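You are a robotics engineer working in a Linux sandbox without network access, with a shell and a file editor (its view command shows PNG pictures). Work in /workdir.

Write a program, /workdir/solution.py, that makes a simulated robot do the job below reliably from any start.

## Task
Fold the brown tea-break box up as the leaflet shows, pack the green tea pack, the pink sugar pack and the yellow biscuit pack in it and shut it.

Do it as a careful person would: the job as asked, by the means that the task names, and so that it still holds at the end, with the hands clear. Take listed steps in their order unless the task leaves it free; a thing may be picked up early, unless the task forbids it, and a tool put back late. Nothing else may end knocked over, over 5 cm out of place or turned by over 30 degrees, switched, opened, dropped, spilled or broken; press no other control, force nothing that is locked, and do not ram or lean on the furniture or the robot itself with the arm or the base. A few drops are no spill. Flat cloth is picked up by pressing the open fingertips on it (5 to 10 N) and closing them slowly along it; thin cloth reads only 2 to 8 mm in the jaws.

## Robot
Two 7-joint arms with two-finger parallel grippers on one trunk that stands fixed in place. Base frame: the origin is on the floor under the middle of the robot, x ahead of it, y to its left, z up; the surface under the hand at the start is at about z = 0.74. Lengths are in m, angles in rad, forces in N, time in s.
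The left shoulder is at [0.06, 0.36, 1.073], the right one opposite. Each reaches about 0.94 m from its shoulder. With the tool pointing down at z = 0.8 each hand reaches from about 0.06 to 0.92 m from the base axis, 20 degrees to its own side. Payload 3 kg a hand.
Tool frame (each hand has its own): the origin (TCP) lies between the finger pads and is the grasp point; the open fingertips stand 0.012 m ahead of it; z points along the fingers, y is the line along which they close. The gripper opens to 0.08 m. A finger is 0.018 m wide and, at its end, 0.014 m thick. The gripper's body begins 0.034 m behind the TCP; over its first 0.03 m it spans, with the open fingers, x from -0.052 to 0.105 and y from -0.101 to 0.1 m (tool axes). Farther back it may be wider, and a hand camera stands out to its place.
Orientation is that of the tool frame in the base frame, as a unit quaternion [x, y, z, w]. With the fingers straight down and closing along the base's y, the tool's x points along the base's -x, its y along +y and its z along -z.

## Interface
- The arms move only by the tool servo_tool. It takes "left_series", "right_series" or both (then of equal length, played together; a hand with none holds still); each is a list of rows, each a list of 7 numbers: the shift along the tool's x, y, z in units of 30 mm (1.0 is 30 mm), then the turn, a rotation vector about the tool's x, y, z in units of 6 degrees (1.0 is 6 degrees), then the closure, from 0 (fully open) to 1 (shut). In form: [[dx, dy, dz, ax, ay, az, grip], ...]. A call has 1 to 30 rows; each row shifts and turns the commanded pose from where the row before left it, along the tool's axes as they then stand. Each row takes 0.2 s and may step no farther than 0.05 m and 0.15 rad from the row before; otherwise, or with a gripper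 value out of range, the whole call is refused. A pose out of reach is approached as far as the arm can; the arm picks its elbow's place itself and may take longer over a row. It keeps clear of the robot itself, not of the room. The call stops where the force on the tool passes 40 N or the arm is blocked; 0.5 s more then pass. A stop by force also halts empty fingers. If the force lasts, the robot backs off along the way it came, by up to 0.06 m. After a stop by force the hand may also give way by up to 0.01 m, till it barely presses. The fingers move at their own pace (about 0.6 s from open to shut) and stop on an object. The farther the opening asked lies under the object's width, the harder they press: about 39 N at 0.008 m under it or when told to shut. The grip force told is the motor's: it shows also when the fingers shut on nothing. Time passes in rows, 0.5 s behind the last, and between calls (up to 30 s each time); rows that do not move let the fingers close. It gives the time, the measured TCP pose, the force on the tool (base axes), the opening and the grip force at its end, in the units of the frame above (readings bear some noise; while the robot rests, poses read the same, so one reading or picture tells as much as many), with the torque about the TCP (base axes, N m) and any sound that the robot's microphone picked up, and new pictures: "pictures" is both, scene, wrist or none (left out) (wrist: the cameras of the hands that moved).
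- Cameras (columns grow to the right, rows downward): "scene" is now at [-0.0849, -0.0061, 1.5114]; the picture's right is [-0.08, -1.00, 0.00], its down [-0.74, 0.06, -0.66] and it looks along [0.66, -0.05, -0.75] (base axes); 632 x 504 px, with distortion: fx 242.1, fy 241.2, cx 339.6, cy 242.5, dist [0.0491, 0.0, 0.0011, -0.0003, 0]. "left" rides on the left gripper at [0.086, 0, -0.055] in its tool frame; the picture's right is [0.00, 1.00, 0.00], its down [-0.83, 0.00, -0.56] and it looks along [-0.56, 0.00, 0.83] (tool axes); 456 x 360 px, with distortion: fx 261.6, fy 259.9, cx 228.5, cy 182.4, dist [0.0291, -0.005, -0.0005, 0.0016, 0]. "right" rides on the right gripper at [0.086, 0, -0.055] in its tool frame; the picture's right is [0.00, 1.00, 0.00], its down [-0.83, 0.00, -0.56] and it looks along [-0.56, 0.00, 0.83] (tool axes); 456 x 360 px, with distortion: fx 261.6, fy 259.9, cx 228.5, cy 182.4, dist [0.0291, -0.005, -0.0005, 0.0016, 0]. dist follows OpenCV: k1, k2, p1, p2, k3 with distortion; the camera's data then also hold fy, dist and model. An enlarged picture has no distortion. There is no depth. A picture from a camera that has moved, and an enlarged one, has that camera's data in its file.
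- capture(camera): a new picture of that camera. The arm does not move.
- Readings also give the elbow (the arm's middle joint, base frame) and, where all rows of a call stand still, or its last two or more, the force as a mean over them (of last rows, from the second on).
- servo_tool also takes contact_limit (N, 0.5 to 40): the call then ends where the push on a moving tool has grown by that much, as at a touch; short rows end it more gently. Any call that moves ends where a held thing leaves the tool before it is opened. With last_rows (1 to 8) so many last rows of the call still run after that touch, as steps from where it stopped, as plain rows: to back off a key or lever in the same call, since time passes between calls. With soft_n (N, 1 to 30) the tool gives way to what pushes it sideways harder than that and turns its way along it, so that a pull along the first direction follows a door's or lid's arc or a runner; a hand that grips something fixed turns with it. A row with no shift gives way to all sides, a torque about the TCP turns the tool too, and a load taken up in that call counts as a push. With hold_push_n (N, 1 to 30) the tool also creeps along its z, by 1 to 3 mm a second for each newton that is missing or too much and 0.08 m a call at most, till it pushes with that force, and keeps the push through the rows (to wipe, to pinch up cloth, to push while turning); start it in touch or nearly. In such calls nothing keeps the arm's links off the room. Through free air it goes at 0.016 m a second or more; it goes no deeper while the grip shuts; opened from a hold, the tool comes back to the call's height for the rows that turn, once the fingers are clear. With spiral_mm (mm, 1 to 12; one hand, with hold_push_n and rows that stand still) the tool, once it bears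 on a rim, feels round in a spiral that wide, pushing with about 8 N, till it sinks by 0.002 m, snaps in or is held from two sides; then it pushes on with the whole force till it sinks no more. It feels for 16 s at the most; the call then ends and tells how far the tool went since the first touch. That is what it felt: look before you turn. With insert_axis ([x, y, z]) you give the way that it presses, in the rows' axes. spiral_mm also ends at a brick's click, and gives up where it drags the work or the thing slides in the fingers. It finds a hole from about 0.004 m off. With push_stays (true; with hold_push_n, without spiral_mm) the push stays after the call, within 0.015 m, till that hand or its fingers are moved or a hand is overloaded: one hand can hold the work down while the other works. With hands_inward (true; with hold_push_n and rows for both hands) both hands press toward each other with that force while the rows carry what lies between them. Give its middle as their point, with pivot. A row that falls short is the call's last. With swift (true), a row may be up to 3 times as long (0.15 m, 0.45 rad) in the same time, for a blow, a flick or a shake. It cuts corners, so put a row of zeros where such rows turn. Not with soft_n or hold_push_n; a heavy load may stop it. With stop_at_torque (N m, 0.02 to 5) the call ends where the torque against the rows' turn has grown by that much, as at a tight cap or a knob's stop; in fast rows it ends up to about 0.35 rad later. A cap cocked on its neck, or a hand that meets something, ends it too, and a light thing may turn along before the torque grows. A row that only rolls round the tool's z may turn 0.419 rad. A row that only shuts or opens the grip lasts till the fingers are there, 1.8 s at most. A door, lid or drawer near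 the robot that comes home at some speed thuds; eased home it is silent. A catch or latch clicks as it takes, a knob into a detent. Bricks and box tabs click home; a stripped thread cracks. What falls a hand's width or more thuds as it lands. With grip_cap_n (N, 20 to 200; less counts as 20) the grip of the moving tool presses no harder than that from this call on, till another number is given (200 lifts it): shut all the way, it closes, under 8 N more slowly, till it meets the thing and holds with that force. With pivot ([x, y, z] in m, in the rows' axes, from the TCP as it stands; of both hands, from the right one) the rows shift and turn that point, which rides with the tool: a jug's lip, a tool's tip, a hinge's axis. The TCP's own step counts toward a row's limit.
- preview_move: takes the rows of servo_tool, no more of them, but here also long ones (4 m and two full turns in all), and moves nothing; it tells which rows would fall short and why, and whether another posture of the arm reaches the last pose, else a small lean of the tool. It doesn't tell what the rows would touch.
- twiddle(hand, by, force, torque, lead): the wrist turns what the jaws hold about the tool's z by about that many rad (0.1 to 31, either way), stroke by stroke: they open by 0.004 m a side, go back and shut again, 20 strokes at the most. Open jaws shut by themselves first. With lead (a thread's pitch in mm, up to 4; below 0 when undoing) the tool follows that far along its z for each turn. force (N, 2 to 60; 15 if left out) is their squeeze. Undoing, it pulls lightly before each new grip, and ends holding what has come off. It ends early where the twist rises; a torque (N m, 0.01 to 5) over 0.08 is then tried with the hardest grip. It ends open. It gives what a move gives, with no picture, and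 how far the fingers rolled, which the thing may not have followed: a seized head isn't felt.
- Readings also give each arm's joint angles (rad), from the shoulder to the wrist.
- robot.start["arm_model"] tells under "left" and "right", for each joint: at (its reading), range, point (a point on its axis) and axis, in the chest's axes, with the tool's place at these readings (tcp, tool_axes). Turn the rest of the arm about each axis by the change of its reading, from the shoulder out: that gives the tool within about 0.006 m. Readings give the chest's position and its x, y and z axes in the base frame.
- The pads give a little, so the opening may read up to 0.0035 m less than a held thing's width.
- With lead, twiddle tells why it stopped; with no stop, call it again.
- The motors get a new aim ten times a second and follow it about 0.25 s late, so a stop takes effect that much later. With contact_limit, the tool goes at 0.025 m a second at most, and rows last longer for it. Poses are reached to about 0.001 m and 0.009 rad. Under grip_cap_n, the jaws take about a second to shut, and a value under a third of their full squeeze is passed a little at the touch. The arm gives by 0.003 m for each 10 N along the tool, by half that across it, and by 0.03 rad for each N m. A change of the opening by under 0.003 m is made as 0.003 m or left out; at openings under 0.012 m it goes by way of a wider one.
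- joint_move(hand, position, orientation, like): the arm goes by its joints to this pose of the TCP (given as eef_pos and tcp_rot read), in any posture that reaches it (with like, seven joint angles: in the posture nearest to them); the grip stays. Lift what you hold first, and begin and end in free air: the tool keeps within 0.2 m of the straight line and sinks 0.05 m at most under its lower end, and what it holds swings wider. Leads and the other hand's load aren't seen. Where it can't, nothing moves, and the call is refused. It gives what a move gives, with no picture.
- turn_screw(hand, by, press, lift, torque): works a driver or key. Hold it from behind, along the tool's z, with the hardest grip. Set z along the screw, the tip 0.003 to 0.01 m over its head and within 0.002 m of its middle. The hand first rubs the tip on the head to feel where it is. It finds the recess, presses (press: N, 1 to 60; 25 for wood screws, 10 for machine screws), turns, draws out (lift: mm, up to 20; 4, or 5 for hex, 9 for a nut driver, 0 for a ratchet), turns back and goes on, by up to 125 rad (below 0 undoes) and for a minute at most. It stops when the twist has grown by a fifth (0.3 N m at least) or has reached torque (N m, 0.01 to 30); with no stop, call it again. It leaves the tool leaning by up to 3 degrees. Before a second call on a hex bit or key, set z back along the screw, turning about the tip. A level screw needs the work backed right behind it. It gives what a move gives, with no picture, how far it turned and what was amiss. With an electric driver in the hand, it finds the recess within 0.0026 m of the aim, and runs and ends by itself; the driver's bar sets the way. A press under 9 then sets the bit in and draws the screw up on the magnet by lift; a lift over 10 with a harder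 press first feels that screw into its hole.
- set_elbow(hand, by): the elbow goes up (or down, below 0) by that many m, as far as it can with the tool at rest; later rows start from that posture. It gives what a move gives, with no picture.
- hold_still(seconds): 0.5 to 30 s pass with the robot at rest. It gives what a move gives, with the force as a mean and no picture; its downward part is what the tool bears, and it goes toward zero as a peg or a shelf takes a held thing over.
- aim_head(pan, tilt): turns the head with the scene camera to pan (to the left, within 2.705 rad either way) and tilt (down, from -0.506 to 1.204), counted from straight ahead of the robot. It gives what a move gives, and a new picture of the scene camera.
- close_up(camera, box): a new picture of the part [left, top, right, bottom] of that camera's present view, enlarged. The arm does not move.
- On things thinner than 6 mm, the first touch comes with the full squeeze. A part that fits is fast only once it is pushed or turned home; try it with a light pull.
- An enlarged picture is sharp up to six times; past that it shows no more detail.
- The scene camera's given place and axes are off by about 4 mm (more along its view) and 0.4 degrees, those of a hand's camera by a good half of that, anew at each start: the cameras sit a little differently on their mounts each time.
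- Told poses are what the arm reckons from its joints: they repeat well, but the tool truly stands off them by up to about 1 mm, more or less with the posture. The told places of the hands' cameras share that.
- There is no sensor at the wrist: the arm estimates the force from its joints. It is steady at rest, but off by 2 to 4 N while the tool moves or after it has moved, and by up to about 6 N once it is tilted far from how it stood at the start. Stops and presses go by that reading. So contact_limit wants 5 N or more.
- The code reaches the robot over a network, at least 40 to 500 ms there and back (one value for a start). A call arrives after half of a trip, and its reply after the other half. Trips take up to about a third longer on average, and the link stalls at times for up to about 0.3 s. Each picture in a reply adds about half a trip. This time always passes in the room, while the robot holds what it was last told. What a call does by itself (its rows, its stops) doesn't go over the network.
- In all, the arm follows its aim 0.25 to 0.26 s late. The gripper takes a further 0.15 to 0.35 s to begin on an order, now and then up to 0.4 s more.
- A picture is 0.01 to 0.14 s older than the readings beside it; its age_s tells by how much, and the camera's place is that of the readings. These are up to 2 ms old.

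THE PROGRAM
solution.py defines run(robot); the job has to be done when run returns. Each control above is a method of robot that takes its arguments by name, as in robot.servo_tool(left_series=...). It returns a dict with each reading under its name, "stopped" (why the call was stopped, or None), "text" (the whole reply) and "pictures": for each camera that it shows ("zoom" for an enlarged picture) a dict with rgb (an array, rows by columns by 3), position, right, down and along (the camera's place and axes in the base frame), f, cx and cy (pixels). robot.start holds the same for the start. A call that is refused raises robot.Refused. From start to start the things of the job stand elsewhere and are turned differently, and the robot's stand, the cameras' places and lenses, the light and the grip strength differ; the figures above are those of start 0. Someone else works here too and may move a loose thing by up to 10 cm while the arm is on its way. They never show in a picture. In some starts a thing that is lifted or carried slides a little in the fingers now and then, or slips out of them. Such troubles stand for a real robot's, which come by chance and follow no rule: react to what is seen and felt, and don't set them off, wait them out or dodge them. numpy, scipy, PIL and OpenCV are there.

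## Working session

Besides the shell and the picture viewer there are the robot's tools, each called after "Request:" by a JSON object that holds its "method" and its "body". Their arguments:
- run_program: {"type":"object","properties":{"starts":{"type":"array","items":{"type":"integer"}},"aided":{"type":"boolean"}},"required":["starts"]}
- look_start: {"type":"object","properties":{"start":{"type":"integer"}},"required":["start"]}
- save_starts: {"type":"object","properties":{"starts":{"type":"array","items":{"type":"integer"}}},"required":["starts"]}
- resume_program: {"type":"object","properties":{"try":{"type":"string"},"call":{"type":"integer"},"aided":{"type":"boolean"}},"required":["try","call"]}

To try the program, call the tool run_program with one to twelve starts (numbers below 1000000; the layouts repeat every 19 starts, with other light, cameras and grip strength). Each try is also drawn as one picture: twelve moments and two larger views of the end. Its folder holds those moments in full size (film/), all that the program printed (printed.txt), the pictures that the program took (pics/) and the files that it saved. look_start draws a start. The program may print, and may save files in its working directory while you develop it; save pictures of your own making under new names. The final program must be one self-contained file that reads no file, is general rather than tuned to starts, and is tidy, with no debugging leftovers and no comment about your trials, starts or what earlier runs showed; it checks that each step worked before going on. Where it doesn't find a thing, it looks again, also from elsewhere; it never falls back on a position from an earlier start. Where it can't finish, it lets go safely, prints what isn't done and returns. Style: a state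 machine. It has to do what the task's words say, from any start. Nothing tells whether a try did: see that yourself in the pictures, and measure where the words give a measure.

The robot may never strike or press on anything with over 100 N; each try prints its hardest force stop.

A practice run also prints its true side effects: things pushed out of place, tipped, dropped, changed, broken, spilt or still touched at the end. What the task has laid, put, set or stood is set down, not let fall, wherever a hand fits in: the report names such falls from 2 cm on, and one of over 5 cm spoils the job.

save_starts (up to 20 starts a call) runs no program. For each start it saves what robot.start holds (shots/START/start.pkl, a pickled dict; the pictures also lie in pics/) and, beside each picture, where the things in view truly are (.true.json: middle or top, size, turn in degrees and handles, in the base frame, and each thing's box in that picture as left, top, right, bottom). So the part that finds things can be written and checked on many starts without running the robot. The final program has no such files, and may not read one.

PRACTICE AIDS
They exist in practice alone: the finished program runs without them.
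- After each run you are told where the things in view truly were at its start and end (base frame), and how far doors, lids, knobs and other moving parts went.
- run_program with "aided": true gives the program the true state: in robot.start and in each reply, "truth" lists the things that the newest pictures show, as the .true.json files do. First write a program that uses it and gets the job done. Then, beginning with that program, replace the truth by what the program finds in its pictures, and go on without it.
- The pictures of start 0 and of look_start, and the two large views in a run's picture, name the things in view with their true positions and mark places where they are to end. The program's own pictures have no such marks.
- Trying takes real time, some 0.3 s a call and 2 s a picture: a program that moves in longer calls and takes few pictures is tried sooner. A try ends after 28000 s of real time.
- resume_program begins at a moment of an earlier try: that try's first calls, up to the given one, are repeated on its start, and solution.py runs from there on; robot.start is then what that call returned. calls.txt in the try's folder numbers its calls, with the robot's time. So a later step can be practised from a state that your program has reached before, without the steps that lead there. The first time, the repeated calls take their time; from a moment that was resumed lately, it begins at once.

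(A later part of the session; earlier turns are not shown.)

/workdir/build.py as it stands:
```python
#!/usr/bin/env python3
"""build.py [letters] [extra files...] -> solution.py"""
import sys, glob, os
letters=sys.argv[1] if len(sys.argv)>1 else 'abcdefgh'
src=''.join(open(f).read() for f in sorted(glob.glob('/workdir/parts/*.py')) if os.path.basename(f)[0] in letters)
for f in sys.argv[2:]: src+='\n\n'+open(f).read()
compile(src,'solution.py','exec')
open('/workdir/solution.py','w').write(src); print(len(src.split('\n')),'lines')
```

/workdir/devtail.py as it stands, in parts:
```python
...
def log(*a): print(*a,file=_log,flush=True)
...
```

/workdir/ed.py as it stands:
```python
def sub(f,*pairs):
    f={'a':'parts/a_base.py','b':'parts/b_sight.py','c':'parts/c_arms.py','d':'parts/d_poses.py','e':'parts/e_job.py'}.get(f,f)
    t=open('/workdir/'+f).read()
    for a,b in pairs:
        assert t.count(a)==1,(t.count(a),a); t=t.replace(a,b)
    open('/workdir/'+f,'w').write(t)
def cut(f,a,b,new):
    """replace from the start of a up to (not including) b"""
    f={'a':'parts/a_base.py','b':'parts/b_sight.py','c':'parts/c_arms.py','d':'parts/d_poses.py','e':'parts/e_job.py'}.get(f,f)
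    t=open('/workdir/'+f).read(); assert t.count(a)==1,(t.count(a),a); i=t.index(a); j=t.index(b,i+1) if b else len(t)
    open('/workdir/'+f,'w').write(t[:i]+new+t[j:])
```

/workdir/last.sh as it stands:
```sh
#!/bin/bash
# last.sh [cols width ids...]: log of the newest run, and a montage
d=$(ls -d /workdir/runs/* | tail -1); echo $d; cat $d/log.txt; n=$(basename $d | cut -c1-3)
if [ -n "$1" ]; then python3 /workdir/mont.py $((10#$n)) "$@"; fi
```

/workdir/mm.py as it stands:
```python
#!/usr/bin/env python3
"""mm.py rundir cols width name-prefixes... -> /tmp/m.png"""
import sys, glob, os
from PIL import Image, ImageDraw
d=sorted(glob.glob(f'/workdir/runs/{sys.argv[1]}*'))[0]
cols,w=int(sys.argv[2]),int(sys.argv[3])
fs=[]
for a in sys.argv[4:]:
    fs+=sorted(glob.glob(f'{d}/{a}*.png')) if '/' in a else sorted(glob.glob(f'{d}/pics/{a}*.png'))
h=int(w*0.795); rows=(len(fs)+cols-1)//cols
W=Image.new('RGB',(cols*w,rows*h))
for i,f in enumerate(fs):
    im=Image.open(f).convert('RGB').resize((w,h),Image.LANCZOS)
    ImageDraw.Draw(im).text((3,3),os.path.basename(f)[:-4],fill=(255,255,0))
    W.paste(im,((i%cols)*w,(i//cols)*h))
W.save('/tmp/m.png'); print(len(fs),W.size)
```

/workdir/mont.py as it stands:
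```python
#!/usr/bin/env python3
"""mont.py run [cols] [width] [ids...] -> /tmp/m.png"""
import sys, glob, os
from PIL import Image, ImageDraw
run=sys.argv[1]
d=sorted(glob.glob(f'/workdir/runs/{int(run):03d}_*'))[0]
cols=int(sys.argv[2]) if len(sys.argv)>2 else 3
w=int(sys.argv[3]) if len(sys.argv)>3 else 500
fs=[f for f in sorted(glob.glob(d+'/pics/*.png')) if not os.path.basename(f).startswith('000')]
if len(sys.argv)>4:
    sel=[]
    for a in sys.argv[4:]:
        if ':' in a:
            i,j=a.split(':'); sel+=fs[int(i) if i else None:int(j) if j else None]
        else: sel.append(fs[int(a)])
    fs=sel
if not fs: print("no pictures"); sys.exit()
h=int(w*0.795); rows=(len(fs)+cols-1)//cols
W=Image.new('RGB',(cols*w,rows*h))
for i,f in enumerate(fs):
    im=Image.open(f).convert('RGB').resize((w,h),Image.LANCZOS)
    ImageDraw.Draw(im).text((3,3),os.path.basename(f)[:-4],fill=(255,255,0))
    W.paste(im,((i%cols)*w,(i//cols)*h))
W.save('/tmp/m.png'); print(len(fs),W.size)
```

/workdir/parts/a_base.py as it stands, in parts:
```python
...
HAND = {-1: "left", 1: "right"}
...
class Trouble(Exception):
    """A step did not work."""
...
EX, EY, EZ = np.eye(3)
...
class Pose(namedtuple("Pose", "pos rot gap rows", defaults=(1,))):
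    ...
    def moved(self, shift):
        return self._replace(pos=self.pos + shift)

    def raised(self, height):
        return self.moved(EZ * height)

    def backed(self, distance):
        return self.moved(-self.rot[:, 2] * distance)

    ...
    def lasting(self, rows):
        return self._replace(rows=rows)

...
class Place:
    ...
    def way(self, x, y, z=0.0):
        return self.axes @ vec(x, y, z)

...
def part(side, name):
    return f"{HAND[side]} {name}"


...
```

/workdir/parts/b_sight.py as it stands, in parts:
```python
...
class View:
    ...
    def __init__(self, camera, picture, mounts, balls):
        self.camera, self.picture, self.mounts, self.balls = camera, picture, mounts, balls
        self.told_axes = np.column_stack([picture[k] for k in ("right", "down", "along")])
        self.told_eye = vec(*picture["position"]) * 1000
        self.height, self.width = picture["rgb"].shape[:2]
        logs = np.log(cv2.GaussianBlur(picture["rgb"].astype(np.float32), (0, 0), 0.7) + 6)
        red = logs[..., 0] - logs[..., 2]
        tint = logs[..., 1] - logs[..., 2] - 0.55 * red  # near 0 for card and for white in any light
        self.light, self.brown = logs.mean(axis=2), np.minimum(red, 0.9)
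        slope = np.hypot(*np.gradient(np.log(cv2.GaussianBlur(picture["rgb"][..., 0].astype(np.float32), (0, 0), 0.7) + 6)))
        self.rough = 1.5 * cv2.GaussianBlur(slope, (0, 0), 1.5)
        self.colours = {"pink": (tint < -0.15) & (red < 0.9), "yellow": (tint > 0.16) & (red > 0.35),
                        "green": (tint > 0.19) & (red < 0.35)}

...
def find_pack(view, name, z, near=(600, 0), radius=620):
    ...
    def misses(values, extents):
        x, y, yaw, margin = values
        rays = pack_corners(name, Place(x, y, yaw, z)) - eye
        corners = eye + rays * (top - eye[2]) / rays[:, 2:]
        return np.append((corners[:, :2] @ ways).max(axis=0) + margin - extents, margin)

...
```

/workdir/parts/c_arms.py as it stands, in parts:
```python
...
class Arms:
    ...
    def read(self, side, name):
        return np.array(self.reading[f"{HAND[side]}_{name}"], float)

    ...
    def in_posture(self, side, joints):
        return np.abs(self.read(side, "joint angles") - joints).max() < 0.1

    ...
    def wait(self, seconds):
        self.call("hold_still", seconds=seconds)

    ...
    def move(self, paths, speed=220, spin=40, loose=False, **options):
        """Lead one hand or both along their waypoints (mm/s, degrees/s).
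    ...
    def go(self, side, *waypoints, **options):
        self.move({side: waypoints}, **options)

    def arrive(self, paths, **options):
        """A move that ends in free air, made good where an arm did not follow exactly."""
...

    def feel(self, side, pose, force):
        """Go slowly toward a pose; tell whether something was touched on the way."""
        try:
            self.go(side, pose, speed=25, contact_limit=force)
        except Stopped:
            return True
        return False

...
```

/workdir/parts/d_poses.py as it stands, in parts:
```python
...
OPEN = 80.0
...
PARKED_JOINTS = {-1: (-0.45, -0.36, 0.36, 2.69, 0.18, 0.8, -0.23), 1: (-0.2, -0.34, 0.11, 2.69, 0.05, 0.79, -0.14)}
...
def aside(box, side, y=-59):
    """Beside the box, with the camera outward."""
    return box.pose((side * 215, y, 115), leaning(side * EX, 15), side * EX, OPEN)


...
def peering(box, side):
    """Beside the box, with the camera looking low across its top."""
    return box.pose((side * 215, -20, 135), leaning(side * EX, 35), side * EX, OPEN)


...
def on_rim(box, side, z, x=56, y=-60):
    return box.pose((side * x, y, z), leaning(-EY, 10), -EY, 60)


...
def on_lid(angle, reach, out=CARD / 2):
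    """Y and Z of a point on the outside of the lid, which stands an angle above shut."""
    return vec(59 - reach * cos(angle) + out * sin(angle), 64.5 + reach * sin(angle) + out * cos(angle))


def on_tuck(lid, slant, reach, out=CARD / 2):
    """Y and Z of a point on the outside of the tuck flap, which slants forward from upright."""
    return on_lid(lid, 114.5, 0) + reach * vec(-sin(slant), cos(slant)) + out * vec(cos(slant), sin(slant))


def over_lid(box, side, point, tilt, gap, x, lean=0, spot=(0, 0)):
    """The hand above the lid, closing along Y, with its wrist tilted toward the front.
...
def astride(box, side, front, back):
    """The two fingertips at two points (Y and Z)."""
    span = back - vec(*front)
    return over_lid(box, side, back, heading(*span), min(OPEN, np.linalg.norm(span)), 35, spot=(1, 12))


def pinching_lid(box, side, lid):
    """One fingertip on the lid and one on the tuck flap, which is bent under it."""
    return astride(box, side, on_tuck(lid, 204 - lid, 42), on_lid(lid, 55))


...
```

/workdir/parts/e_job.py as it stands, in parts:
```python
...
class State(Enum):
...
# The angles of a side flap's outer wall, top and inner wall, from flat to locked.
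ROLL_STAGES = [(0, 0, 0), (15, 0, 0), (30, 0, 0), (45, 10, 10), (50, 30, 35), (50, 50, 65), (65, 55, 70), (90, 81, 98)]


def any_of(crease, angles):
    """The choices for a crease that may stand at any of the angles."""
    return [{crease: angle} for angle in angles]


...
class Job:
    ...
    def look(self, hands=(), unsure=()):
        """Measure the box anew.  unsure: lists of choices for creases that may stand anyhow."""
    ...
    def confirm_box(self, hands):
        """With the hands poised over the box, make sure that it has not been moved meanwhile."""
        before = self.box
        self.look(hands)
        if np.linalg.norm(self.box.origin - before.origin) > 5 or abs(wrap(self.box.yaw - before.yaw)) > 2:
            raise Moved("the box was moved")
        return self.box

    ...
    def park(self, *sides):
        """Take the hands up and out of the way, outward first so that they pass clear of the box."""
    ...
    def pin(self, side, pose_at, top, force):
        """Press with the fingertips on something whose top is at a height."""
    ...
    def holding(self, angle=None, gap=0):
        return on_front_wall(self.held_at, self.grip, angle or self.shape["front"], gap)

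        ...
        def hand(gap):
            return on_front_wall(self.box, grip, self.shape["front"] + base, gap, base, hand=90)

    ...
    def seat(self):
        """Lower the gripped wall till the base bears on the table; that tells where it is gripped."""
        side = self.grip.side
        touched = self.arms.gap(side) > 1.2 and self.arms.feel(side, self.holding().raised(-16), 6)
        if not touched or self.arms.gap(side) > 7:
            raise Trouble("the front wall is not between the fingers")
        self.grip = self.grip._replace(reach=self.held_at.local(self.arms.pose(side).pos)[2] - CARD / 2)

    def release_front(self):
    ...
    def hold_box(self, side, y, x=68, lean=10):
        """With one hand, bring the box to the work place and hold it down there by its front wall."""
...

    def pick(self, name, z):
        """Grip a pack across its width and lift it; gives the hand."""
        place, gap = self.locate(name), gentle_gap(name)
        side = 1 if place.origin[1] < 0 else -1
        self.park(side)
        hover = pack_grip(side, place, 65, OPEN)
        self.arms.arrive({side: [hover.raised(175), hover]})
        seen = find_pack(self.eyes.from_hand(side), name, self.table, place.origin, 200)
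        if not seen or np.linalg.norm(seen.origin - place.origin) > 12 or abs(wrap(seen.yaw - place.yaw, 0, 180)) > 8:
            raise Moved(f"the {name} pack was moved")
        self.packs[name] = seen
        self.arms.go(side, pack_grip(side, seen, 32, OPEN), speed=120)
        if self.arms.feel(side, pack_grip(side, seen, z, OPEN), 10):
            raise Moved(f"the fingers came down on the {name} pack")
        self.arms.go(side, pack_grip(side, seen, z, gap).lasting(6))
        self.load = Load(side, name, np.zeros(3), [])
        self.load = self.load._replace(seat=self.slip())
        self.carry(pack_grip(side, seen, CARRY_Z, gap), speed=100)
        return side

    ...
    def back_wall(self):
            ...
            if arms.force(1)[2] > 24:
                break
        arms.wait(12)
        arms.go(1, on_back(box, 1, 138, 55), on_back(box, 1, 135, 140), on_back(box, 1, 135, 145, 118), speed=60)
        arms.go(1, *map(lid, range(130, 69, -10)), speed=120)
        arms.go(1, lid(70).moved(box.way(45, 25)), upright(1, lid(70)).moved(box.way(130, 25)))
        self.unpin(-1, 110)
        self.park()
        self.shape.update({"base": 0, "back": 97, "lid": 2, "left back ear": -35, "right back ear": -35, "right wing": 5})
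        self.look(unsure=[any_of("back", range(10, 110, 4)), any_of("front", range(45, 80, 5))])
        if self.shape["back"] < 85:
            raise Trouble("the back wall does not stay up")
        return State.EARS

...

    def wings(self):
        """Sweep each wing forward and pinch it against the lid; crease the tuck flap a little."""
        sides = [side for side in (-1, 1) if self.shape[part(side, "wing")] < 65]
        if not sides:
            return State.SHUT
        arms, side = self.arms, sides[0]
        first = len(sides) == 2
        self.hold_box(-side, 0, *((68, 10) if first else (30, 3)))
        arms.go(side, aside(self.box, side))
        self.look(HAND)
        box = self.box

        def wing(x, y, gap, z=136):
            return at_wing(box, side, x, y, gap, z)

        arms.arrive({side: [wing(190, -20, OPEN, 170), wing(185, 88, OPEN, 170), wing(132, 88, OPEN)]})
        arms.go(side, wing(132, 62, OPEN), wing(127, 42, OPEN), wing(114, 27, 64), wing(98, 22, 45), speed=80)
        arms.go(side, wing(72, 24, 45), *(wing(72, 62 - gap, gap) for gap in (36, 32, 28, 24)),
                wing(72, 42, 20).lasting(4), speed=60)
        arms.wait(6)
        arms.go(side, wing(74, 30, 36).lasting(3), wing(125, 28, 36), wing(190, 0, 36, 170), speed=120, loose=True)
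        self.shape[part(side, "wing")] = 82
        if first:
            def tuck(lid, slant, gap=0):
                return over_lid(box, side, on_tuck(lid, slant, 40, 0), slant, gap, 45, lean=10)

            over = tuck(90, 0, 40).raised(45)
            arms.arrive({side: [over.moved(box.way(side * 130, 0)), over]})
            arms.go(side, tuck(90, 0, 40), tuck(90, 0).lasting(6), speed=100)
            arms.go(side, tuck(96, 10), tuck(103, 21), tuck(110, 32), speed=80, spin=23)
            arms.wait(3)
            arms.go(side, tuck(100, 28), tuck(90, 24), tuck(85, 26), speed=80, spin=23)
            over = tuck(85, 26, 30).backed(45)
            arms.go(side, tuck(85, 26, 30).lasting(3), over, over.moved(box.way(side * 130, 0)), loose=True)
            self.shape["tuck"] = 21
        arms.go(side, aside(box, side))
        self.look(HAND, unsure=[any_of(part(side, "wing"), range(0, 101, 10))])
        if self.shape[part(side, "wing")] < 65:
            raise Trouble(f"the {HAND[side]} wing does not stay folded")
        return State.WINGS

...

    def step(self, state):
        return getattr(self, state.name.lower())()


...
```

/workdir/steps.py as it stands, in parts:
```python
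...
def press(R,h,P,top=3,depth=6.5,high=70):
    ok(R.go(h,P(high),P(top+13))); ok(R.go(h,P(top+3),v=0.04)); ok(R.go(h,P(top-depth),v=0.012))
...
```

```bash
cd /workdir; cat ed.py; python3 - <<'E'
import re
def sub(f,a,b):
    s=open(f).read(); assert s.count(a)==1,(s.count(a),a); open(f,'w').write(s.replace(a,b))
B='parts/b_sight.py'; C='parts/c_arms.py'; E='parts/e_job.py'
sub(B,"""        x, y, yaw, margin = values
""","""        x, y, yaw, margin = values  # the coloured patch ends about 1.3 mm short of the pack's edges
""")
sub(B,".max(axis=0) + margin - extents, margin)",".max(axis=0) + margin - 1.3 - extents, margin)")
sub(B,"""        slope = np.hypot(*np.gradient(np.log(cv2.GaussianBlur(picture["rgb"][..., 0].astype(np.float32), (0, 0), 0.7) + 6)))
        self.rough = 1.5 * cv2.GaussianBlur(slope, (0, 0), 1.5)
""","""        self.rough = 1.5 * cv2.GaussianBlur(np.hypot(*np.gradient(logs[..., 0])), (0, 0), 1.5)
""")
sub(C,"def feel(self, side, pose, force):","def feel(self, side, pose, force, speed=25):")
sub(C,"self.go(side, pose, speed=25, contact_limit=force)","self.go(side, pose, speed=speed, contact_limit=force)")
sub(E,"self.arms.feel(side, self.holding().raised(-16), 6)","self.arms.feel(side, self.holding().raised(-16), 6, speed=14)")
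sub(E,"""        self.shape.update({"base": 0, "back": 97, "lid": 2, "left back ear": -35, "right back ear": -35, "right wing": 5})
""","""        self.shape.update({"left back ear": -35, "right back ear": -35, "right wing": 5}, base=0, back=97, lid=2)
""")
s=open(E).read()
i=s.index('    def wings(self):'); j=s.index('    def step(self, state):')
s=s[:i]+'''    def wings(self):
        """Fold each wing till it stands square enough to slide in past its wall."""
        sides = [side for side in (-1, 1) if self.shape[part(side, "wing")] < WING_IN - 1.5]
        if not sides:
            return State.SHUT
        side = sides[0]
        self.hold_box(-side, 0, *((68, 10) if self.shape[part(-side, "wing")] < 45 else (30, 3)))
        self.arms.go(side, aside(self.box, side))
        self.look(HAND)
        for gap in (18.5, 15.5, 12.5):
            self.pinch_wing(side, gap)
            if self.shape["tuck"] < 12:
                self.crease_tuck(side)
            self.arms.go(side, aside(self.box, side))
            self.look(HAND, unsure=[any_of(part(side, "wing"), range(0, 101, 10))])
            if self.shape[part(side, "wing")] > WING_IN:
                return State.WINGS
        raise Trouble(f"the {HAND[side]} wing does not stay folded")

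    def shut(self):
        """Bend the tuck flap under, carry the lid down so that the flap goes in, and press it shut."""
        if self.grip:
            self.release_front()
        self.park()
        if self.half_done:
            self.inspect_lid()
        else:
            self.look()
        if self.shape["lid"] > LID_SHUT:
            return State.DONE
        if self.shape["lid"] < 15:
            if min(self.shape[part(side, "wing")] for side in HAND) < WING_IN - 3:
                return State.WINGS
            self.arms.arrive({-1: [on_rim(self.box, -1, 125, 150, -110), on_rim(self.box, -1, 95, y=-75)]})
            box = self.confirm_box([-1])
            self.pin(-1, lambda z: on_rim(box, -1, z), 63.5, -20 * EZ)
        self.half_done = [[dict(lid=lid, tuck=tuck) for lid in range(0, 91, 10) for tuck in (25, 60, 90)]]
        if self.pins and self.shape["tuck"] < 55:
            self.bend_tuck()
        self.lower_lid(90 if self.pins else 90 - self.shape["lid"])
        self.park()
        self.shape.update({"left wing": 90, "right wing": 90}, lid=91, tuck=90)
        self.inspect_lid()
        if self.shape["lid"] < LID_SHUT:
            raise Trouble("the lid does not stay shut")
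        return State.DONE

'''+s[j:]
k=s.index('    def pick(self, name, z):')
s=s[:k]+'''    def pinch_wing(self, side, gap):
        """Sweep a wing forward with one finger and pinch it against the lid, down to an opening."""
        arms, wing = self.arms, partial(at_wing, self.box, side)
        arms.arrive({side: [wing(190, -20, OPEN, 170), wing(185, 88, OPEN, 170), wing(132, 88, OPEN)]})
        arms.go(side, wing(132, 62, OPEN), wing(127, 42, OPEN), wing(114, 27, 64), wing(98, 22, 45), speed=80)
        arms.go(side, wing(72, 24, 45), *(wing(72, 62 - gap - more, gap + more) for more in (16, 12, 8, 4)),
                wing(72, 62 - gap, gap).lasting(4), speed=60)
        arms.wait(6)
        arms.go(side, wing(74, 30, 36).lasting(3), wing(125, 28, 36), wing(190, 0, 36, 170), speed=120, loose=True)
        self.shape[part(side, "wing")] = 83

    def crease_tuck(self, side):
        """Bend the tuck flap forward a little, so that a push from above will fold it."""
        arms, box = self.arms, self.box

        def tuck(lid, slant, gap=0):
            return over_lid(box, side, on_tuck(lid, slant, 40, 0), slant, gap, 45, lean=10)

        over = tuck(90, 0, 40).raised(45)
        arms.arrive({side: [over.moved(box.way(side * 130, 0)), over]})
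        arms.go(side, tuck(90, 0, 40), tuck(90, 0).lasting(6), speed=100)
        arms.go(side, tuck(96, 10), tuck(103, 21), tuck(110, 32), speed=80, spin=23)
        arms.wait(3)
        arms.go(side, tuck(100, 28), tuck(90, 24), tuck(85, 26), speed=80, spin=23)
        over = tuck(85, 26, 30).backed(45)
        arms.go(side, tuck(85, 26, 30).lasting(3), over, over.moved(box.way(side * 130, 0)), loose=True)
        self.shape["tuck"] = 21

    def bend_tuck(self):
        """Fold the tuck flap of the upright lid over with the palm of the right hand."""
        arms, box = self.arms, self.box

        def palm(y, z):
            return over_lid(box, 1, (y, z + 6.5), 0, OPEN, 72, lean=20, spot=(0, -34))

        arms.arrive({1: [palm(20, 295).moved(box.way(140, 0)), palm(52, 295), palm(52, 250)]})
        arms.go(1, palm(56, 222), palm(66, 203), palm(80, 186), palm(90, 175), speed=45)
        arms.wait(4)
        arms.go(1, palm(66, 186), palm(30, 196), palm(10, 208), palm(14, 212), palm(22, 265), speed=80)

    def lower_lid(self, start):
        """Pinch the tuck flap under the lid, which stands an angle above shut; lead it in and press."""
        arms, box = self.arms, self.box

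        def on_edge(reach, inside, gap):
            return over_lid(box, 1, on_lid(start, reach, -inside), 52 - start, gap, 35, spot=(-1, 12))

        def closing(lid, y, z):
            return astride(box, 1, (y, z), on_lid(lid, 55))

        if arms.aim[1].pos[2] < self.table + 265 or arms.in_posture(1, PARKED_JOINTS[1]):
            arms.go(1, on_edge(200, 23, 74).moved(box.way(140, 0)), on_edge(200, 23, 74))
        arms.go(1, on_edge(157.5, 23, 74))
        arms.go(1, on_edge(135.5, 23, 74), on_edge(121.5, 27, 74), on_edge(109.5, 37, 70), on_edge(99.5, 43, 66),
                pinching_lid(box, 1, start - 4).lasting(4), pinching_lid(box, 1, start - 11),
                pinching_lid(box, 1, max(start - 18, 30)), speed=40, loose=True)
        if self.pins:
            arms.go(-1, on_rim(box, -1, 68), speed=20)
            arms.go(-1, on_rim(box, -1, 85, y=-80), on_rim(box, -1, 125, 250, -70))
            self.pins.clear()
        arms.go(1, *(pinching_lid(box, 1, lid).raised(-1) for lid in (64, 56, 48, 40, 32) if lid < max(start - 18, 33)),
                speed=50, spin=17, loose=True)
        arms.go(1, closing(26, -46, 72), closing(21, -48, 71), closing(16, -53, 72).lasting(2),
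                closing(13, -60, 76).lasting(2), closing(10, -70, 80).lasting(2), closing(3, -72, 79),
                speed=20, spin=17, loose=True)
        arms.go(1, closing(-4, -72, 74), speed=10, loose=True)
        arms.wait(8)
        arms.go(1, closing(12, -72, 90), speed=20, loose=True)
        arms.go(1, closing(12, -72, 90).raised(80))

    def inspect_lid(self):
        """Look at the lid from both sides."""
        self.arms.move({side: [peering(self.box, side)] for side in HAND})
        self.look(HAND, unsure=[any_of("lid", range(0, 95, 5))])
        self.park()

'''+s[k:]
s=s.replace('''ROLL_STAGES = [''','''ROLL_STAGES = [''')
s=s.replace('''(90, 81, 98)]
''','''(90, 81, 98)]
WING_IN, LID_SHUT = 80.5, 86  # the least angles at which a wing clears its wall and the lid is shut
''')
open(E,'w').write(s)
E
grep -n "def peering" -A6 parts/d_poses.py; grep -n "def aside" -A6 parts/d_poses.py; grep -n "def parked" -B4 -A5 parts/d_poses.py; grep -n "def on_rim" -A6 parts/d_poses.py
```

```text
def sub(f,*pairs):
    f={'a':'parts/a_base.py','b':'parts/b_sight.py','c':'parts/c_arms.py','d':'parts/d_poses.py','e':'parts/e_job.py'}.get(f,f)
    t=open('/workdir/'+f).read()
    for a,b in pairs:
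        assert t.count(a)==1,(t.count(a),a); t=t.replace(a,b)
    open('/workdir/'+f,'w').write(t)
def cut(f,a,b,new):
    """replace from the start of a up to (not including) b"""
    f={'a':'parts/a_base.py','b':'parts/b_sight.py','c':'parts/c_arms.py','d':'parts/d_poses.py','e':'parts/e_job.py'}.get(f,f)
    t=open('/workdir/'+f).read(); assert t.count(a)==1,(t.count(a),a); i=t.index(a); j=t.index(b,i+1) if b else len(t)
    open('/workdir/'+f,'w').write(t[:i]+new+t[j:])
30:def peering(box, side):
31-    """Beside the box, with the camera looking low across its top."""
32-    return box.pose((side * 215, -20, 135), leaning(side * EX, 35), side * EX, OPEN)
33-
34-
35-def on_back_wall(box, pin, z):
36-    return box.pose((pin.x, 97, z), leaning(EY, pin.lean), pin.camera * EY, OPEN, (9 * pin.camera, 0, 12))
20:def aside(box, side, y=-59):
21-    """Beside the box, with the camera outward."""
22-    return box.pose((side * 215, y, 115), leaning(side * EX, 15), side * EX, OPEN)
23-
24-
25-def abreast(box, side):
26-    """Beside the box, with the camera toward the front."""
12-# Two fingertips on the back wall: the place along X, the camera's side along Y, the lean toward Y.
13-Pin = namedtuple("Pin", "x camera lean")
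14-
15-
16:def parked(side, z):
17-    return Pose(vec(450, -side * 400, z + 240), DOWN, OPEN)
18-
19-
20-def aside(box, side, y=-59):
21-    """Beside the box, with the camera outward."""
43:def on_rim(box, side, z, x=56, y=-60):
44-    return box.pose((side * x, y, z), leaning(-EY, 10), -EY, 60)
45-
46-
47-def at_front_edge(box, grip, angle, bite, lean, depth=0, corner=0, rock=0, gap=OPEN):
48-    """The front pad against the blank's front edge, with the base raised about the back crease.
49-
```

```bash
cd /workdir; python3 - <<'E'
from ed import *
sub('e',("""        if arms.aim[1].pos[2] < self.table + 265 or arms.in_posture(1, PARKED_JOINTS[1]):
            arms.go(1, on_edge(200, 23, 74).moved(box.way(140, 0)), on_edge(200, 23, 74))
        arms.go(1, on_edge(157.5, 23, 74))
""","""        arms.go(1, on_edge(175, 23, 74), on_edge(157.5, 23, 74))
"""),
("""palm(14, 212), palm(22, 265), speed=80)
""","""palm(14, 212), palm(22, 265), speed=80)
        self.shape["lid"] = 0
"""),
("""    def lower_lid(self, start):
        \"\"\"Pinch the tuck flap under the lid, which stands an angle above shut; lead it in and press.\"\"\"
        arms, box = self.arms, self.box
""","""    def lower_lid(self):
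        \"\"\"Pinch the tuck flap under the lid, lead it in behind the front wall and press the lid down.\"\"\"
        arms, box, start = self.arms, self.box, 90 - self.shape["lid"]
"""),
("self.lower_lid(90 if self.pins else 90 - self.shape[\"lid\"])","self.lower_lid()"),
("for lid in range(0, 91, 10) for tuck","for lid in range(0, 92, 7) for tuck"),
("""        self.shape.update({"left wing": 90, "right wing": 90}, lid=91, tuck=90)
""",""),
("""        arms.go(1, closing(12, -72, 90).raised(80))
""","""        arms.go(1, closing(12, -72, 90).raised(80))
        self.shape.update({part(side, "wing"): 89 for side in HAND})
"""),
("""self.look(HAND, unsure=[any_of("lid", range(0, 95, 5))])""","self.look(HAND)"),
("""        arms.go(1, *(pinching_lid(box, 1, lid).raised(-1) for lid in (64, 56, 48, 40, 32) if lid < max(start - 18, 33)),
                speed=50, spin=17, loose=True)
""","""        stages = [lid for lid in (64, 56, 48, 40) if lid < start - 18] + [32]
        arms.go(1, *(pinching_lid(box, 1, lid).raised(-1) for lid in stages), speed=50, spin=17, loose=True)
"""),
("max(start - 18, 30)","max(start - 18, 32)"),
)
E
grep -n "SHUT" runs/094_start42/log.txt | head -3; grep -n "WINGS" runs/094_start42/log.txt;  ls runs/094_start42/state*
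```

```text
67:[405] t=691 SHUT (elbow 0.00, Fmax 0)
73:[436] t=749 SHUT (elbow -0.35, Fmax 20)
80:[462] t=796 SHUT (elbow -0.35, Fmax 20)
56:[346] t=586 WINGS (elbow -0.34, Fmax 1)
61:[376] t=640 WINGS (elbow -0.27, Fmax 15)
66:[405] t=691 WINGS (elbow -0.35, Fmax 18)
runs/094_start42/state_0000_SURVEY.pkl
runs/094_start42/state_0015_CLEAR_TABLE.pkl
runs/094_start42/state_0029_FRONT_WALL.pkl
runs/094_start42/state_0094_PLACE_BLANK.pkl
runs/094_start42/state_0109_PLACE_BLANK.pkl
runs/094_start42/state_0110_BACK_WALL.pkl
runs/094_start42/state_0142_EARS.pkl
runs/094_start42/state_0173_EARS.pkl
runs/094_start42/state_0209_EARS.pkl
runs/094_start42/state_0209_SIDE_WALLS.pkl
runs/094_start42/state_0237_SIDE_WALLS.pkl
runs/094_start42/state_0277_SIDE_WALLS.pkl
runs/094_start42/state_0283_PACK.pkl
runs/094_start42/state_0303_PACK.pkl
runs/094_start42/state_0323_PACK.pkl
runs/094_start42/state_0343_PACK.pkl
runs/094_start42/state_0346_WINGS.pkl
runs/094_start42/state_0376_WINGS.pkl
runs/094_start42/state_0405_SHUT.pkl
runs/094_start42/state_0405_WINGS.pkl
runs/094_start42/state_0436_SHUT.pkl
runs/094_start42/state_0462_SHUT.pkl
```

```bash
cd /workdir; cat > cfg.py <<'E'
RETRY=2
STATE='/workdir/runs/094_start42/state_0405_WINGS.pkl'
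def hook(G,job):
    go=G['Arms'].go; n=[0]
    def f(self,side,*w,**k):
        if k.get('speed')==20 and k.get('spin')==17 and not n[0]:
            n[0]=1; go(self,side,*w[:2],**k); raise G['Stopped']('made-up stop')
        return go(self,side,*w,**k)
    G['Arms'].go=f
E
./build.py abcde devtail.py
```

```text
1922 lines
```

Request:
{"method": "resume_program", "body": {"try": "094_start42", "call": 405, "aided": true}}

```text
start 42: the program ran to its end; ended at 903 s after 115 calls; force stops 0; side effects: none; picture: runs/095_start42/film.png
truly, at the start (base frame, m): brown tea-break box middle [0.442, -0.062, 0.741], turned -64.0 degrees; green tea pack middle [0.605, 0.24, 0.749], turned 82.0 degrees; brown tea-break box inside top [0.446, -0.061, 0.743], turned -64.0 degrees; pink sugar pack middle [0.526, -0.414, 0.748], turned 31.0 degrees; yellow biscuit pack middle [0.403, -0.355, 0.749], turned -42.0 degrees; brown tea-break box left back ear middle [0.468, 0.09, 0.741], turned to 0.0 degrees (shut 90.0, open 0.0); brown tea-break box back wall middle [0.524, -0.023, 0.741], turned to -0.0 degrees (shut 90.0, open 0.0); brown tea-break box left outer wall middle [0.384, 0.059, 0.741], turned to -0.0 degrees (shut 90.0, open 0.0); brown tea-break box left lid wing middle [0.554, 0.12, 0.741], turned to 0.0 degrees (shut 90.0, open 0.0); brown tea-break box right inner wall middle [0.531, -0.246, 0.741], turned to 0.0 degrees (shut 90.0, open 0.0); brown tea-break box left wall top middle [0.369, 0.091, 0.741], turned to 0.0 degrees (shut 90.0, open 0.0); brown tea-break box lid middle [0.604, 0.015, 0.741], turned to -0.0 degrees (shut 90.0, open 0.0); brown tea-break box left inner wall middle [0.354, 0.122, 0.741], turned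 to 0.0 degrees (shut 90.0, open 0.0); brown tea-break box right wall top middle [0.516, -0.216, 0.741], turned to 0.0 degrees (shut 90.0, open 0.0); brown tea-break box left front ear middle [0.307, 0.013, 0.741], turned to -0.0 degrees (shut 90.0, open 0.0); brown tea-break box front wall middle [0.361, -0.102, 0.741], turned to 0.0 degrees (shut 90.0, open 0.0)
truly, at the end (base frame, m): brown tea-break box middle [0.578, 0.006, 0.741], turned -81.0 degrees; green tea pack middle [0.589, -0.041, 0.752], turned -171.0 degrees; pink sugar pack middle [0.568, 0.073, 0.751], turned 8.0 degrees; yellow biscuit pack middle [0.582, 0.021, 0.752], turned 8.0 degrees; thumb nut middle [0.525, 0.47, 0.747], turned -90.0 degrees; cup sign middle [0.616, 0.465, 0.795], turned -90.0 degrees; thumb nut middle [0.525, 0.55, 0.747], turned -90.0 degrees; strainer middle [0.615, 0.565, 0.752], turned -90.0 degrees; drain funnel middle [0.715, 0.465, 0.778], turned -90.0 degrees; brown tea-break box left wall top middle [0.563, 0.105, 0.805], turned to 84.8 degrees (shut 90.0, open 0.0); brown tea-break box left lid wing middle [0.56, 0.097, 0.817], turned to 88.2 degrees (shut 90.0, open 0.0); drain bottle middle [0.715, 0.565, 0.8], turned -90.0 degrees; brown tea-break box left front ear middle [0.531, 0.1, 0.771], turned to 89.5 degrees (shut 90.0, open 0.0); brown tea-break box left outer wall middle [0.562, 0.108, 0.773], turned to 89.6 degrees (shut 90.0, open 0.0); brown tea-break box right lid wing middle [0.589, -0.086, 0.817], turned to 88.2 degrees (shut 90.0, open 0.0); brown tea-break box left inner wall middle [0.564, 0.101, 0.774], turned to 94.5 degrees (shut 90.0, open 0.0)
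truly, parts that move: brown tea-break box left back ear turns from 90 (shut) to 0 (open) degrees: 0 at the start, -67.7 to 143.6 on the way, 89.5 at the end; brown tea-break box back wall turns from 90 (shut) to 0 (open) degrees: -0 at the start, -0 to 159 on the way, 91.2 at the end; brown tea-break box left outer wall turns from 90 (shut) to 0 (open) degrees: -0 at the start, -1.3 to 90.4 on the way, 89.6 at the end; brown tea-break box left lid wing turns from 90 (shut) to 0 (open) degrees: 0 at the start, 0 to 145.2 on the way, 88.2 at the end; brown tea-break box right inner wall turns from 90 (shut) to 0 (open) degrees: 0 at the start, 0 to 106.5 on the way, 85.7 at the end; brown tea-break box left wall top turns from 90 (shut) to 0 (open) degrees: 0 at the start, -0.7 to 97.7 on the way, 84.8 at the end; brown tea-break box lid turns from 90 (shut) to 0 (open) degrees: -0 at the start, -26.2 to 86.5 on the way, 55.5 at the end; brown tea-break box left inner wall turns from 90 (shut) to 0 (open) degrees: 0 at the start, -0.1 to 109 on the way, 94.5 at the end
```

```bash
cd /workdir; ./last.sh | cut -c1-200; grep "lower_lid\|let_go" runs/095*/moves.txt | cut -c1-130
```

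```text
/workdir/runs/095_start42
resumed /workdir/runs/094_start42/state_0405_WINGS.pkl
[405] t=691 WINGS (elbow 0.00, Fmax 0)
  [411] look 1512/1600 d1.0,0.3,0.1 (530,0,-90) err(-0.1,-0.7,-0.0) F=90/90 B=92 L=-3 K=24 lw=78/78 rw=82/81 p(-62,1,11)/0/0 y(-15,8,12)/0/0 g(45,5,12)/0/0
  [414] look 1392/1428 d0.3,0.2,0.1 (530,0,-90) err(-0.5,-0.6,-0.1) F=90/90 B=92/90 L=-4/-1 K=24 lw=78 rw=82/81 p(-62,2,11)/0/0 y(-15,9,12)/0/0 g(45,6,12)/0/0
  [425] look 1424/1532 d0.2,0.2,0.1 (529,0,-91) err(-0.9,0.1,-0.8) F=90/90 B=92/90 L=-4/-1 K=24 lw=78 rw=82/81 p(-62,3,11)/1/0 y(-14,9,12)/1/0 g(46,6,12)/1/0
  [434] look 1360/1484 d0.2,0.2,0.1 (529,0,-91) err(-0.6,0.4,-0.8) F=90/90 B=93/90 L=-5/-1 K=24 lw=83 rw=82/81 p(-62,3,11)/1/0 y(-14,10,12)/1/0 g(46,9,12)/1/0
[434] t=739 WINGS (elbow -0.34, Fmax 15)
[434] t=739 SHUT (elbow 0.00, Fmax 0)
  [440] look 1504/1604 d1.1,0.3,0.1 (531,-1,-90) err(0.9,-0.3,-0.6) F=90/91 B=93 L=-5 K=25 lw=83/82 rw=82/81 p(-61,3,11)/-0/0 y(-13,9,12)/-0/0 g(47,8,12)/-0/0
  [443] look 1428/1552 d0.7,0.3,0.1 (530,-1,-90) err(0.5,-0.1,-0.7) F=90/90 B=93/90 L=-5/-0 K=25/22 lw=83/82 rw=82 p(-62,3,11)/-0/0 y(-14,8,12)/-0/0 g(46,6,12)/-0/0
   [456] stopped stopped in row 4 (right hand): the held thing left the tool; the commanded pose is now the measured one
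  [457] TROUBLE Stopped made-up stop @ step:1777 shut:1769 lower_lid:1394
    truth F=90 B=91 L=64 K=119 lO=90 lT=85 lI=95 lBe=90 lFe=90 lw=88 rO=90 rT=95 rI=86 rBe=90 rFe=90 rw=88 (528,-1,-90,0)
[466] t=800 SHUT (elbow -0.34, Fmax 20)
  [470] look 3184/3508 d0.2,0.2,0.1 (542,-0,-88) err(0.1,0.7,-0.0) F=92/91 B=93/91 L=37 K=68 lw=83/88 rw=87/87 p(-63,12,11)/0/0 y(-14,20,12)/0/0 g(47,19,12)/0/0
  [487] look 3424/4160 d0.2,0.2,0.1 (557,2,-85) err(0.3,-0.2,-0.1) F=92/91 B=93/91 L=42 K=7 lw=92/88 rw=87/88 p(-67,13,11)/-1/0 y(-16,21,12)/0/0 g(47,22,12)/0/0
  [490] TROUBLE Trouble the lid does not stay shut @ step:1777 shut:1773
    truth F=91 B=91 L=64 K=119 lO=90 lT=85 lI=94 lBe=90 lFe=90 lw=88 rO=90 rT=94 rI=86 rBe=90 rFe=90 rw=88 (557,2,-85,0)
[493] t=851 SHUT (elbow -0.35, Fmax 14)
  [497] look 3672/3968 d0.2,0.2,0.1 (558,2,-85) err(0.6,-0.2,-0.1) F=93/91 B=92/91 L=57 K=35 lw=90/88 rw=85/88 p(-65,1,11)/-1/0 y(-14,7,12)/0/0 g(48,5,12)/0/0
  [514] look 3524/4420 d0.1,0.2,0.1 (578,6,-82) err(0.4,0.4,-0.5) F=93/91 B=93/91 L=43 K=7 lw=92/88 rw=88/88 p(-70,17,11)/-0/0 y(-17,26,12)/-0/0 g(45,28,12)/1/0
  [517] TROUBLE Trouble the lid does not stay shut @ step:1777 shut:1773
    truth F=91 B=91 L=64 K=119 lO=90 lT=85 lI=94 lBe=90 lFe=90 lw=88 rO=90 rT=94 rI=86 rBe=90 rFe=90 rw=88 (578,6,-81,0)
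[520] t=903 END SHUT real 298 (elbow -0.35, Fmax 15)
   [451] Lshut:1769>lower_lid:1384 r(34.9,64.7,199.4) F(1,-1,-1) g73.7 j1.1,0.2,1.8,-1.1 e-0.25
   [452] Lshut:1769>lower_lid:1385 r(34.5,17.7,132.6) F(2,2,2) g59.2 j1.6,0.2,1.3,-1.1 e-0.25
   [453] Lshut:1769>lower_lid:1389 l(-56.3,-59.7,68.3) F(1,-0,0) g60.0 j2.4,-1.0,0.4,1.4 e0.33
   [454] Lshut:1769>lower_lid:1390 l(-249.9,-69.5,124.1) F(2,-1,1) g60.0 j2.8,-0.0,0.2,0.3 e0.33
   [455] Lshut:1769>lower_lid:1393 r(34.6,-16.2,90.6) F(2,-0,8) g59.4 j2.3,-0.3,0.3,-0.7 e-0.24
   [456] Lshut:1769>lower_lid:1394 r(34.9,-20.1,81.0) F(-0,1,3) g57.4 j2.3,-0.4,0.2,-0.5 e-0.23
   [457] Lshut:1769>lower_lid:1394 r(34.5,-19.7,80.8) F(-1,1,4) g57.4 j2.3,-0.4,0.2,-0.6 e-0.23
   [461] Llet_go:1469 l(-250.2,-70.0,213.6) F(-0,-2,-1) g60.0 j2.7,0.4,0.6,0.0 e0.29
   [462] Llet_go:1470>park:1133 l(-250.5,-71.7,213.1) F(2,0,0) g60.0 j2.6,0.3,0.8,0.1 e0.30
   [464] Llet_go:1469 r(35.4,-20.1,164.9) F(0,1,-1) g56.5 j2.3,-0.3,0.4,-0.7 e-0.27
   [465] Llet_go:1470>park:1133 r(219.2,-23.2,164.6) F(0,1,0) g56.5 j2.5,0.0,0.6,-1.3 e-0.33
   [474] Lshut:1769>lower_lid:1384 r(35.2,-15.4,176.4) F(0,0,1) g73.9 j2.1,-0.1,0.8,-0.9 e-0.29
   [475] Lshut:1769>lower_lid:1385 r(34.9,-13.8,94.3) F(0,2,2) g59.7 j2.2,-0.4,0.4,-0.7 e-0.27
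   [476] Lshut:1769>lower_lid:1393 r(34.8,-15.5,89.1) F(0,2,3) g59.7 j2.2,-0.5,0.4,-0.6 e-0.27
   [477] Lshut:1769>lower_lid:1394 r(34.7,-33.0,76.3) F(2,0,6) g75.1 j2.1,-0.2,0.7,-0.9 e-0.28
   [478] Lshut:1769>lower_lid:1397 r(34.4,-33.0,74.7) F(2,-3,14) g76.8 j2.1,-0.2,0.7,-0.9 e-0.28
   [480] Lshut:1769>lower_lid:1399 r(35.2,-32.6,84.3) F(-1,2,-0) g77.7 j2.1,-0.1,0.7,-0.9 e-0.28
   [481] Lshut:1769>lower_lid:1400 r(35.6,-32.5,163.7) F(-1,1,-1) g77.7 j2.1,-0.1,0.9,-1.0 e-0.30
   [501] Lshut:1769>lower_lid:1384 r(34.5,-51.8,142.5) F(-0,0,1) g73.7 j2.4,-0.8,0.3,-0.4 e-0.30
   [502] Lshut:1769>lower_lid:1385 r(35.3,-16.2,90.3) F(-0,1,-0) g59.7 j2.2,-0.7,0.4,-0.6 e-0.30
   [503] Lshut:1769>lower_lid:1393 r(35.1,-16.5,89.4) F(1,1,-0) g59.7 j2.2,-0.7,0.4,-0.6 e-0.29
   [504] Lshut:1769>lower_lid:1394 r(34.4,-33.4,76.6) F(-0,1,5) g78.0 j2.0,-0.4,0.8,-0.8 e-0.31
   [505] Lshut:1769>lower_lid:1397 r(34.6,-32.9,74.8) F(1,-2,15) g77.1 j2.0,-0.4,0.8,-0.8 e-0.31
   [507] Lshut:1769>lower_lid:1399 r(34.5,-32.9,84.2) F(0,1,-1) g78.0 j2.0,-0.3,0.8,-0.9 e-0.31
   [508] Lshut:1769>lower_lid:1400 r(35.3,-32.7,163.7) F(1,1,-1) g78.0 j2.0,-0.2,0.9,-0.9 e-0.32
```

```bash
cd /workdir; ls runs/095_start42/pics | grep png | tail -18 | tr '\n' ' '; fs=$(ls runs/095_start42/pics | grep png | tail -18 | head -9 | sed 's/\.png//'); ./mm.py 095_start42 3 500 $fs
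```

```text
521_zoom.png 522_left.png 523_right.png 539_zoom.png 540_left.png 541_right.png 545_zoom.png 546_left.png 547_right.png 549_zoom.png 550_left.png 551_right.png 567_zoom.png 568_left.png 569_right.png 573_zoom.png 574_left.png 575_right.png 9 (1500, 1191)
```

View /tmp/m.png

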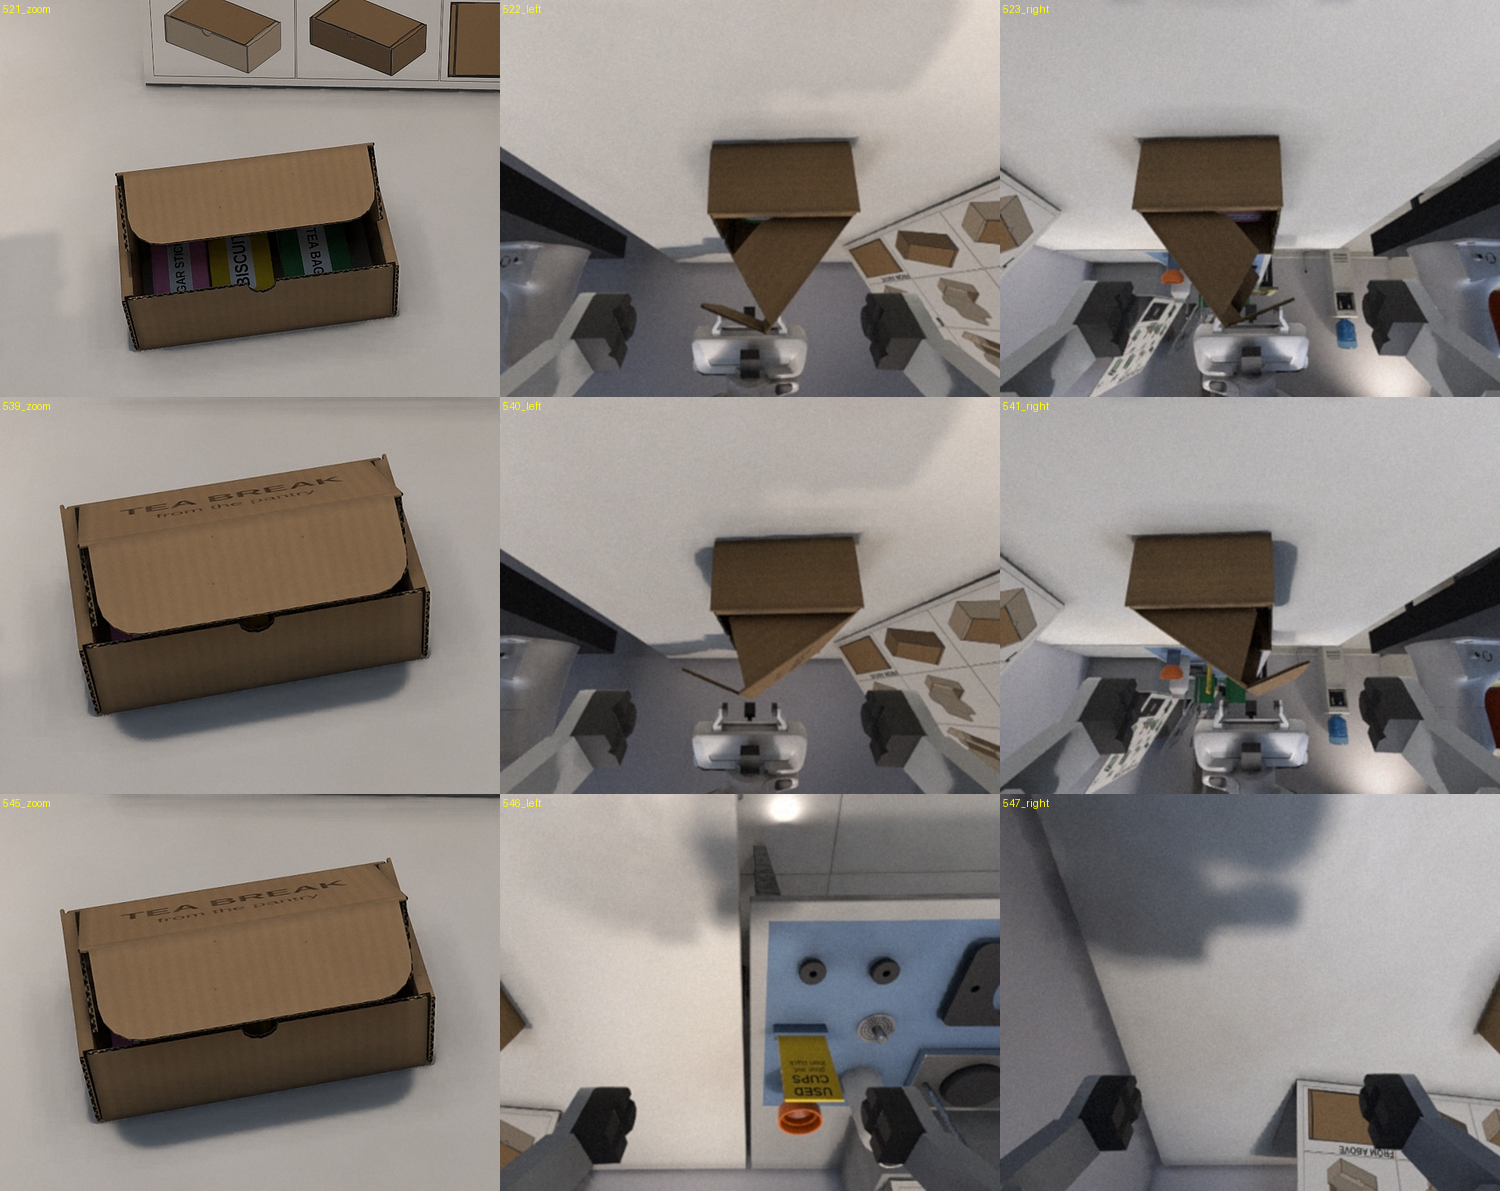

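```bash
cd /workdir; python3 - <<'E'
from ed import *
cut('e','    def lower_lid(self):','        arms.go(1, closing(26, -46, 72)','''    def lower_lid(self):
        """Pinch the tuck flap under the lid, lead it in behind the front wall and press the lid down."""
        arms, box = self.arms, self.box

        def on_tuck_flap(y, z, gap):
            return over_lid(box, 1, (y, z), -38, gap, 35, spot=(-1, 12))

        def closing(lid, y, z):
            return astride(box, 1, (y, z), on_lid(lid, 55))

        arms.go(1, on_tuck_flap(36, 240, 74), on_tuck_flap(36, 222, 74))
        arms.go(1, on_tuck_flap(36, 200, 74), on_tuck_flap(32, 186, 74), on_tuck_flap(22, 174, 70),
                on_tuck_flap(16, 164, 66), pinching_lid(box, 1, 86).lasting(4), pinching_lid(box, 1, 79),
                pinching_lid(box, 1, 72), speed=40, loose=True)
        arms.go(-1, on_rim(box, -1, 68), speed=20)
        arms.go(-1, on_rim(box, -1, 85, y=-80), on_rim(box, -1, 125, 250, -70))
        self.pins.clear()
        arms.go(1, *(pinching_lid(box, 1, lid).raised(-1) for lid in (64, 56, 48, 40, 32)),
                speed=50, spin=17, loose=True)
''')
sub('e',("""palm(22, 265), speed=80)
        self.shape["lid"] = 0
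""","""palm(22, 265), speed=80)
"""))
cut('e','''        if self.shape["lid"] < 15:''','''        self.lower_lid()''','''        if self.shape["lid"] > 18:
            raise Trouble("the lid stands half shut")
        if min(self.shape[part(side, "wing")] for side in HAND) < WING_IN - 3:
            return State.WINGS
        self.arms.arrive({-1: [on_rim(self.box, -1, 125, 150, -110), on_rim(self.box, -1, 95, y=-75)]})
        box = self.confirm_box([-1])
        self.pin(-1, lambda z: on_rim(box, -1, z), 63.5, -20 * EZ)
        self.half_done = [[dict(lid=lid, tuck=tuck) for lid in range(0, 92, 7) for tuck in (25, 60, 90)]]
        if self.shape["tuck"] < 55:
            self.bend_tuck()
''')
E
sed -n '/    def shut(self)/,/    def step/p' parts/e_job.py
cat > cfg.py <<'E'
RETRY=2
STATE='/workdir/runs/094_start42/state_0405_SHUT.pkl'
def hook(G,job):
    G['WING_IN']=70
    go=G['Job'].let_go
    def f(self):
        G['WING_IN']=80.5; go(self)
    G['Job'].let_go=f
E
./build.py abcde devtail.py
```

```text
    def shut(self):
        """Bend the tuck flap under, carry the lid down so that the flap goes in, and press it shut."""
        if self.grip:
            self.release_front()
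        self.park()
        if self.half_done:
            self.inspect_lid()
        else:
            self.look()
        if self.shape["lid"] > LID_SHUT:
            return State.DONE
        if self.shape["lid"] > 18:
            raise Trouble("the lid stands half shut")
        if min(self.shape[part(side, "wing")] for side in HAND) < WING_IN - 3:
            return State.WINGS
        self.arms.arrive({-1: [on_rim(self.box, -1, 125, 150, -110), on_rim(self.box, -1, 95, y=-75)]})
        box = self.confirm_box([-1])
        self.pin(-1, lambda z: on_rim(box, -1, z), 63.5, -20 * EZ)
        self.half_done = [[dict(lid=lid, tuck=tuck) for lid in range(0, 92, 7) for tuck in (25, 60, 90)]]
        if self.shape["tuck"] < 55:
            self.bend_tuck()
        self.lower_lid()
        self.park()
        self.inspect_lid()
        if self.shape["lid"] < LID_SHUT:
            raise Trouble("the lid does not stay shut")
        return State.DONE

    def step(self, state):
1921 lines
```

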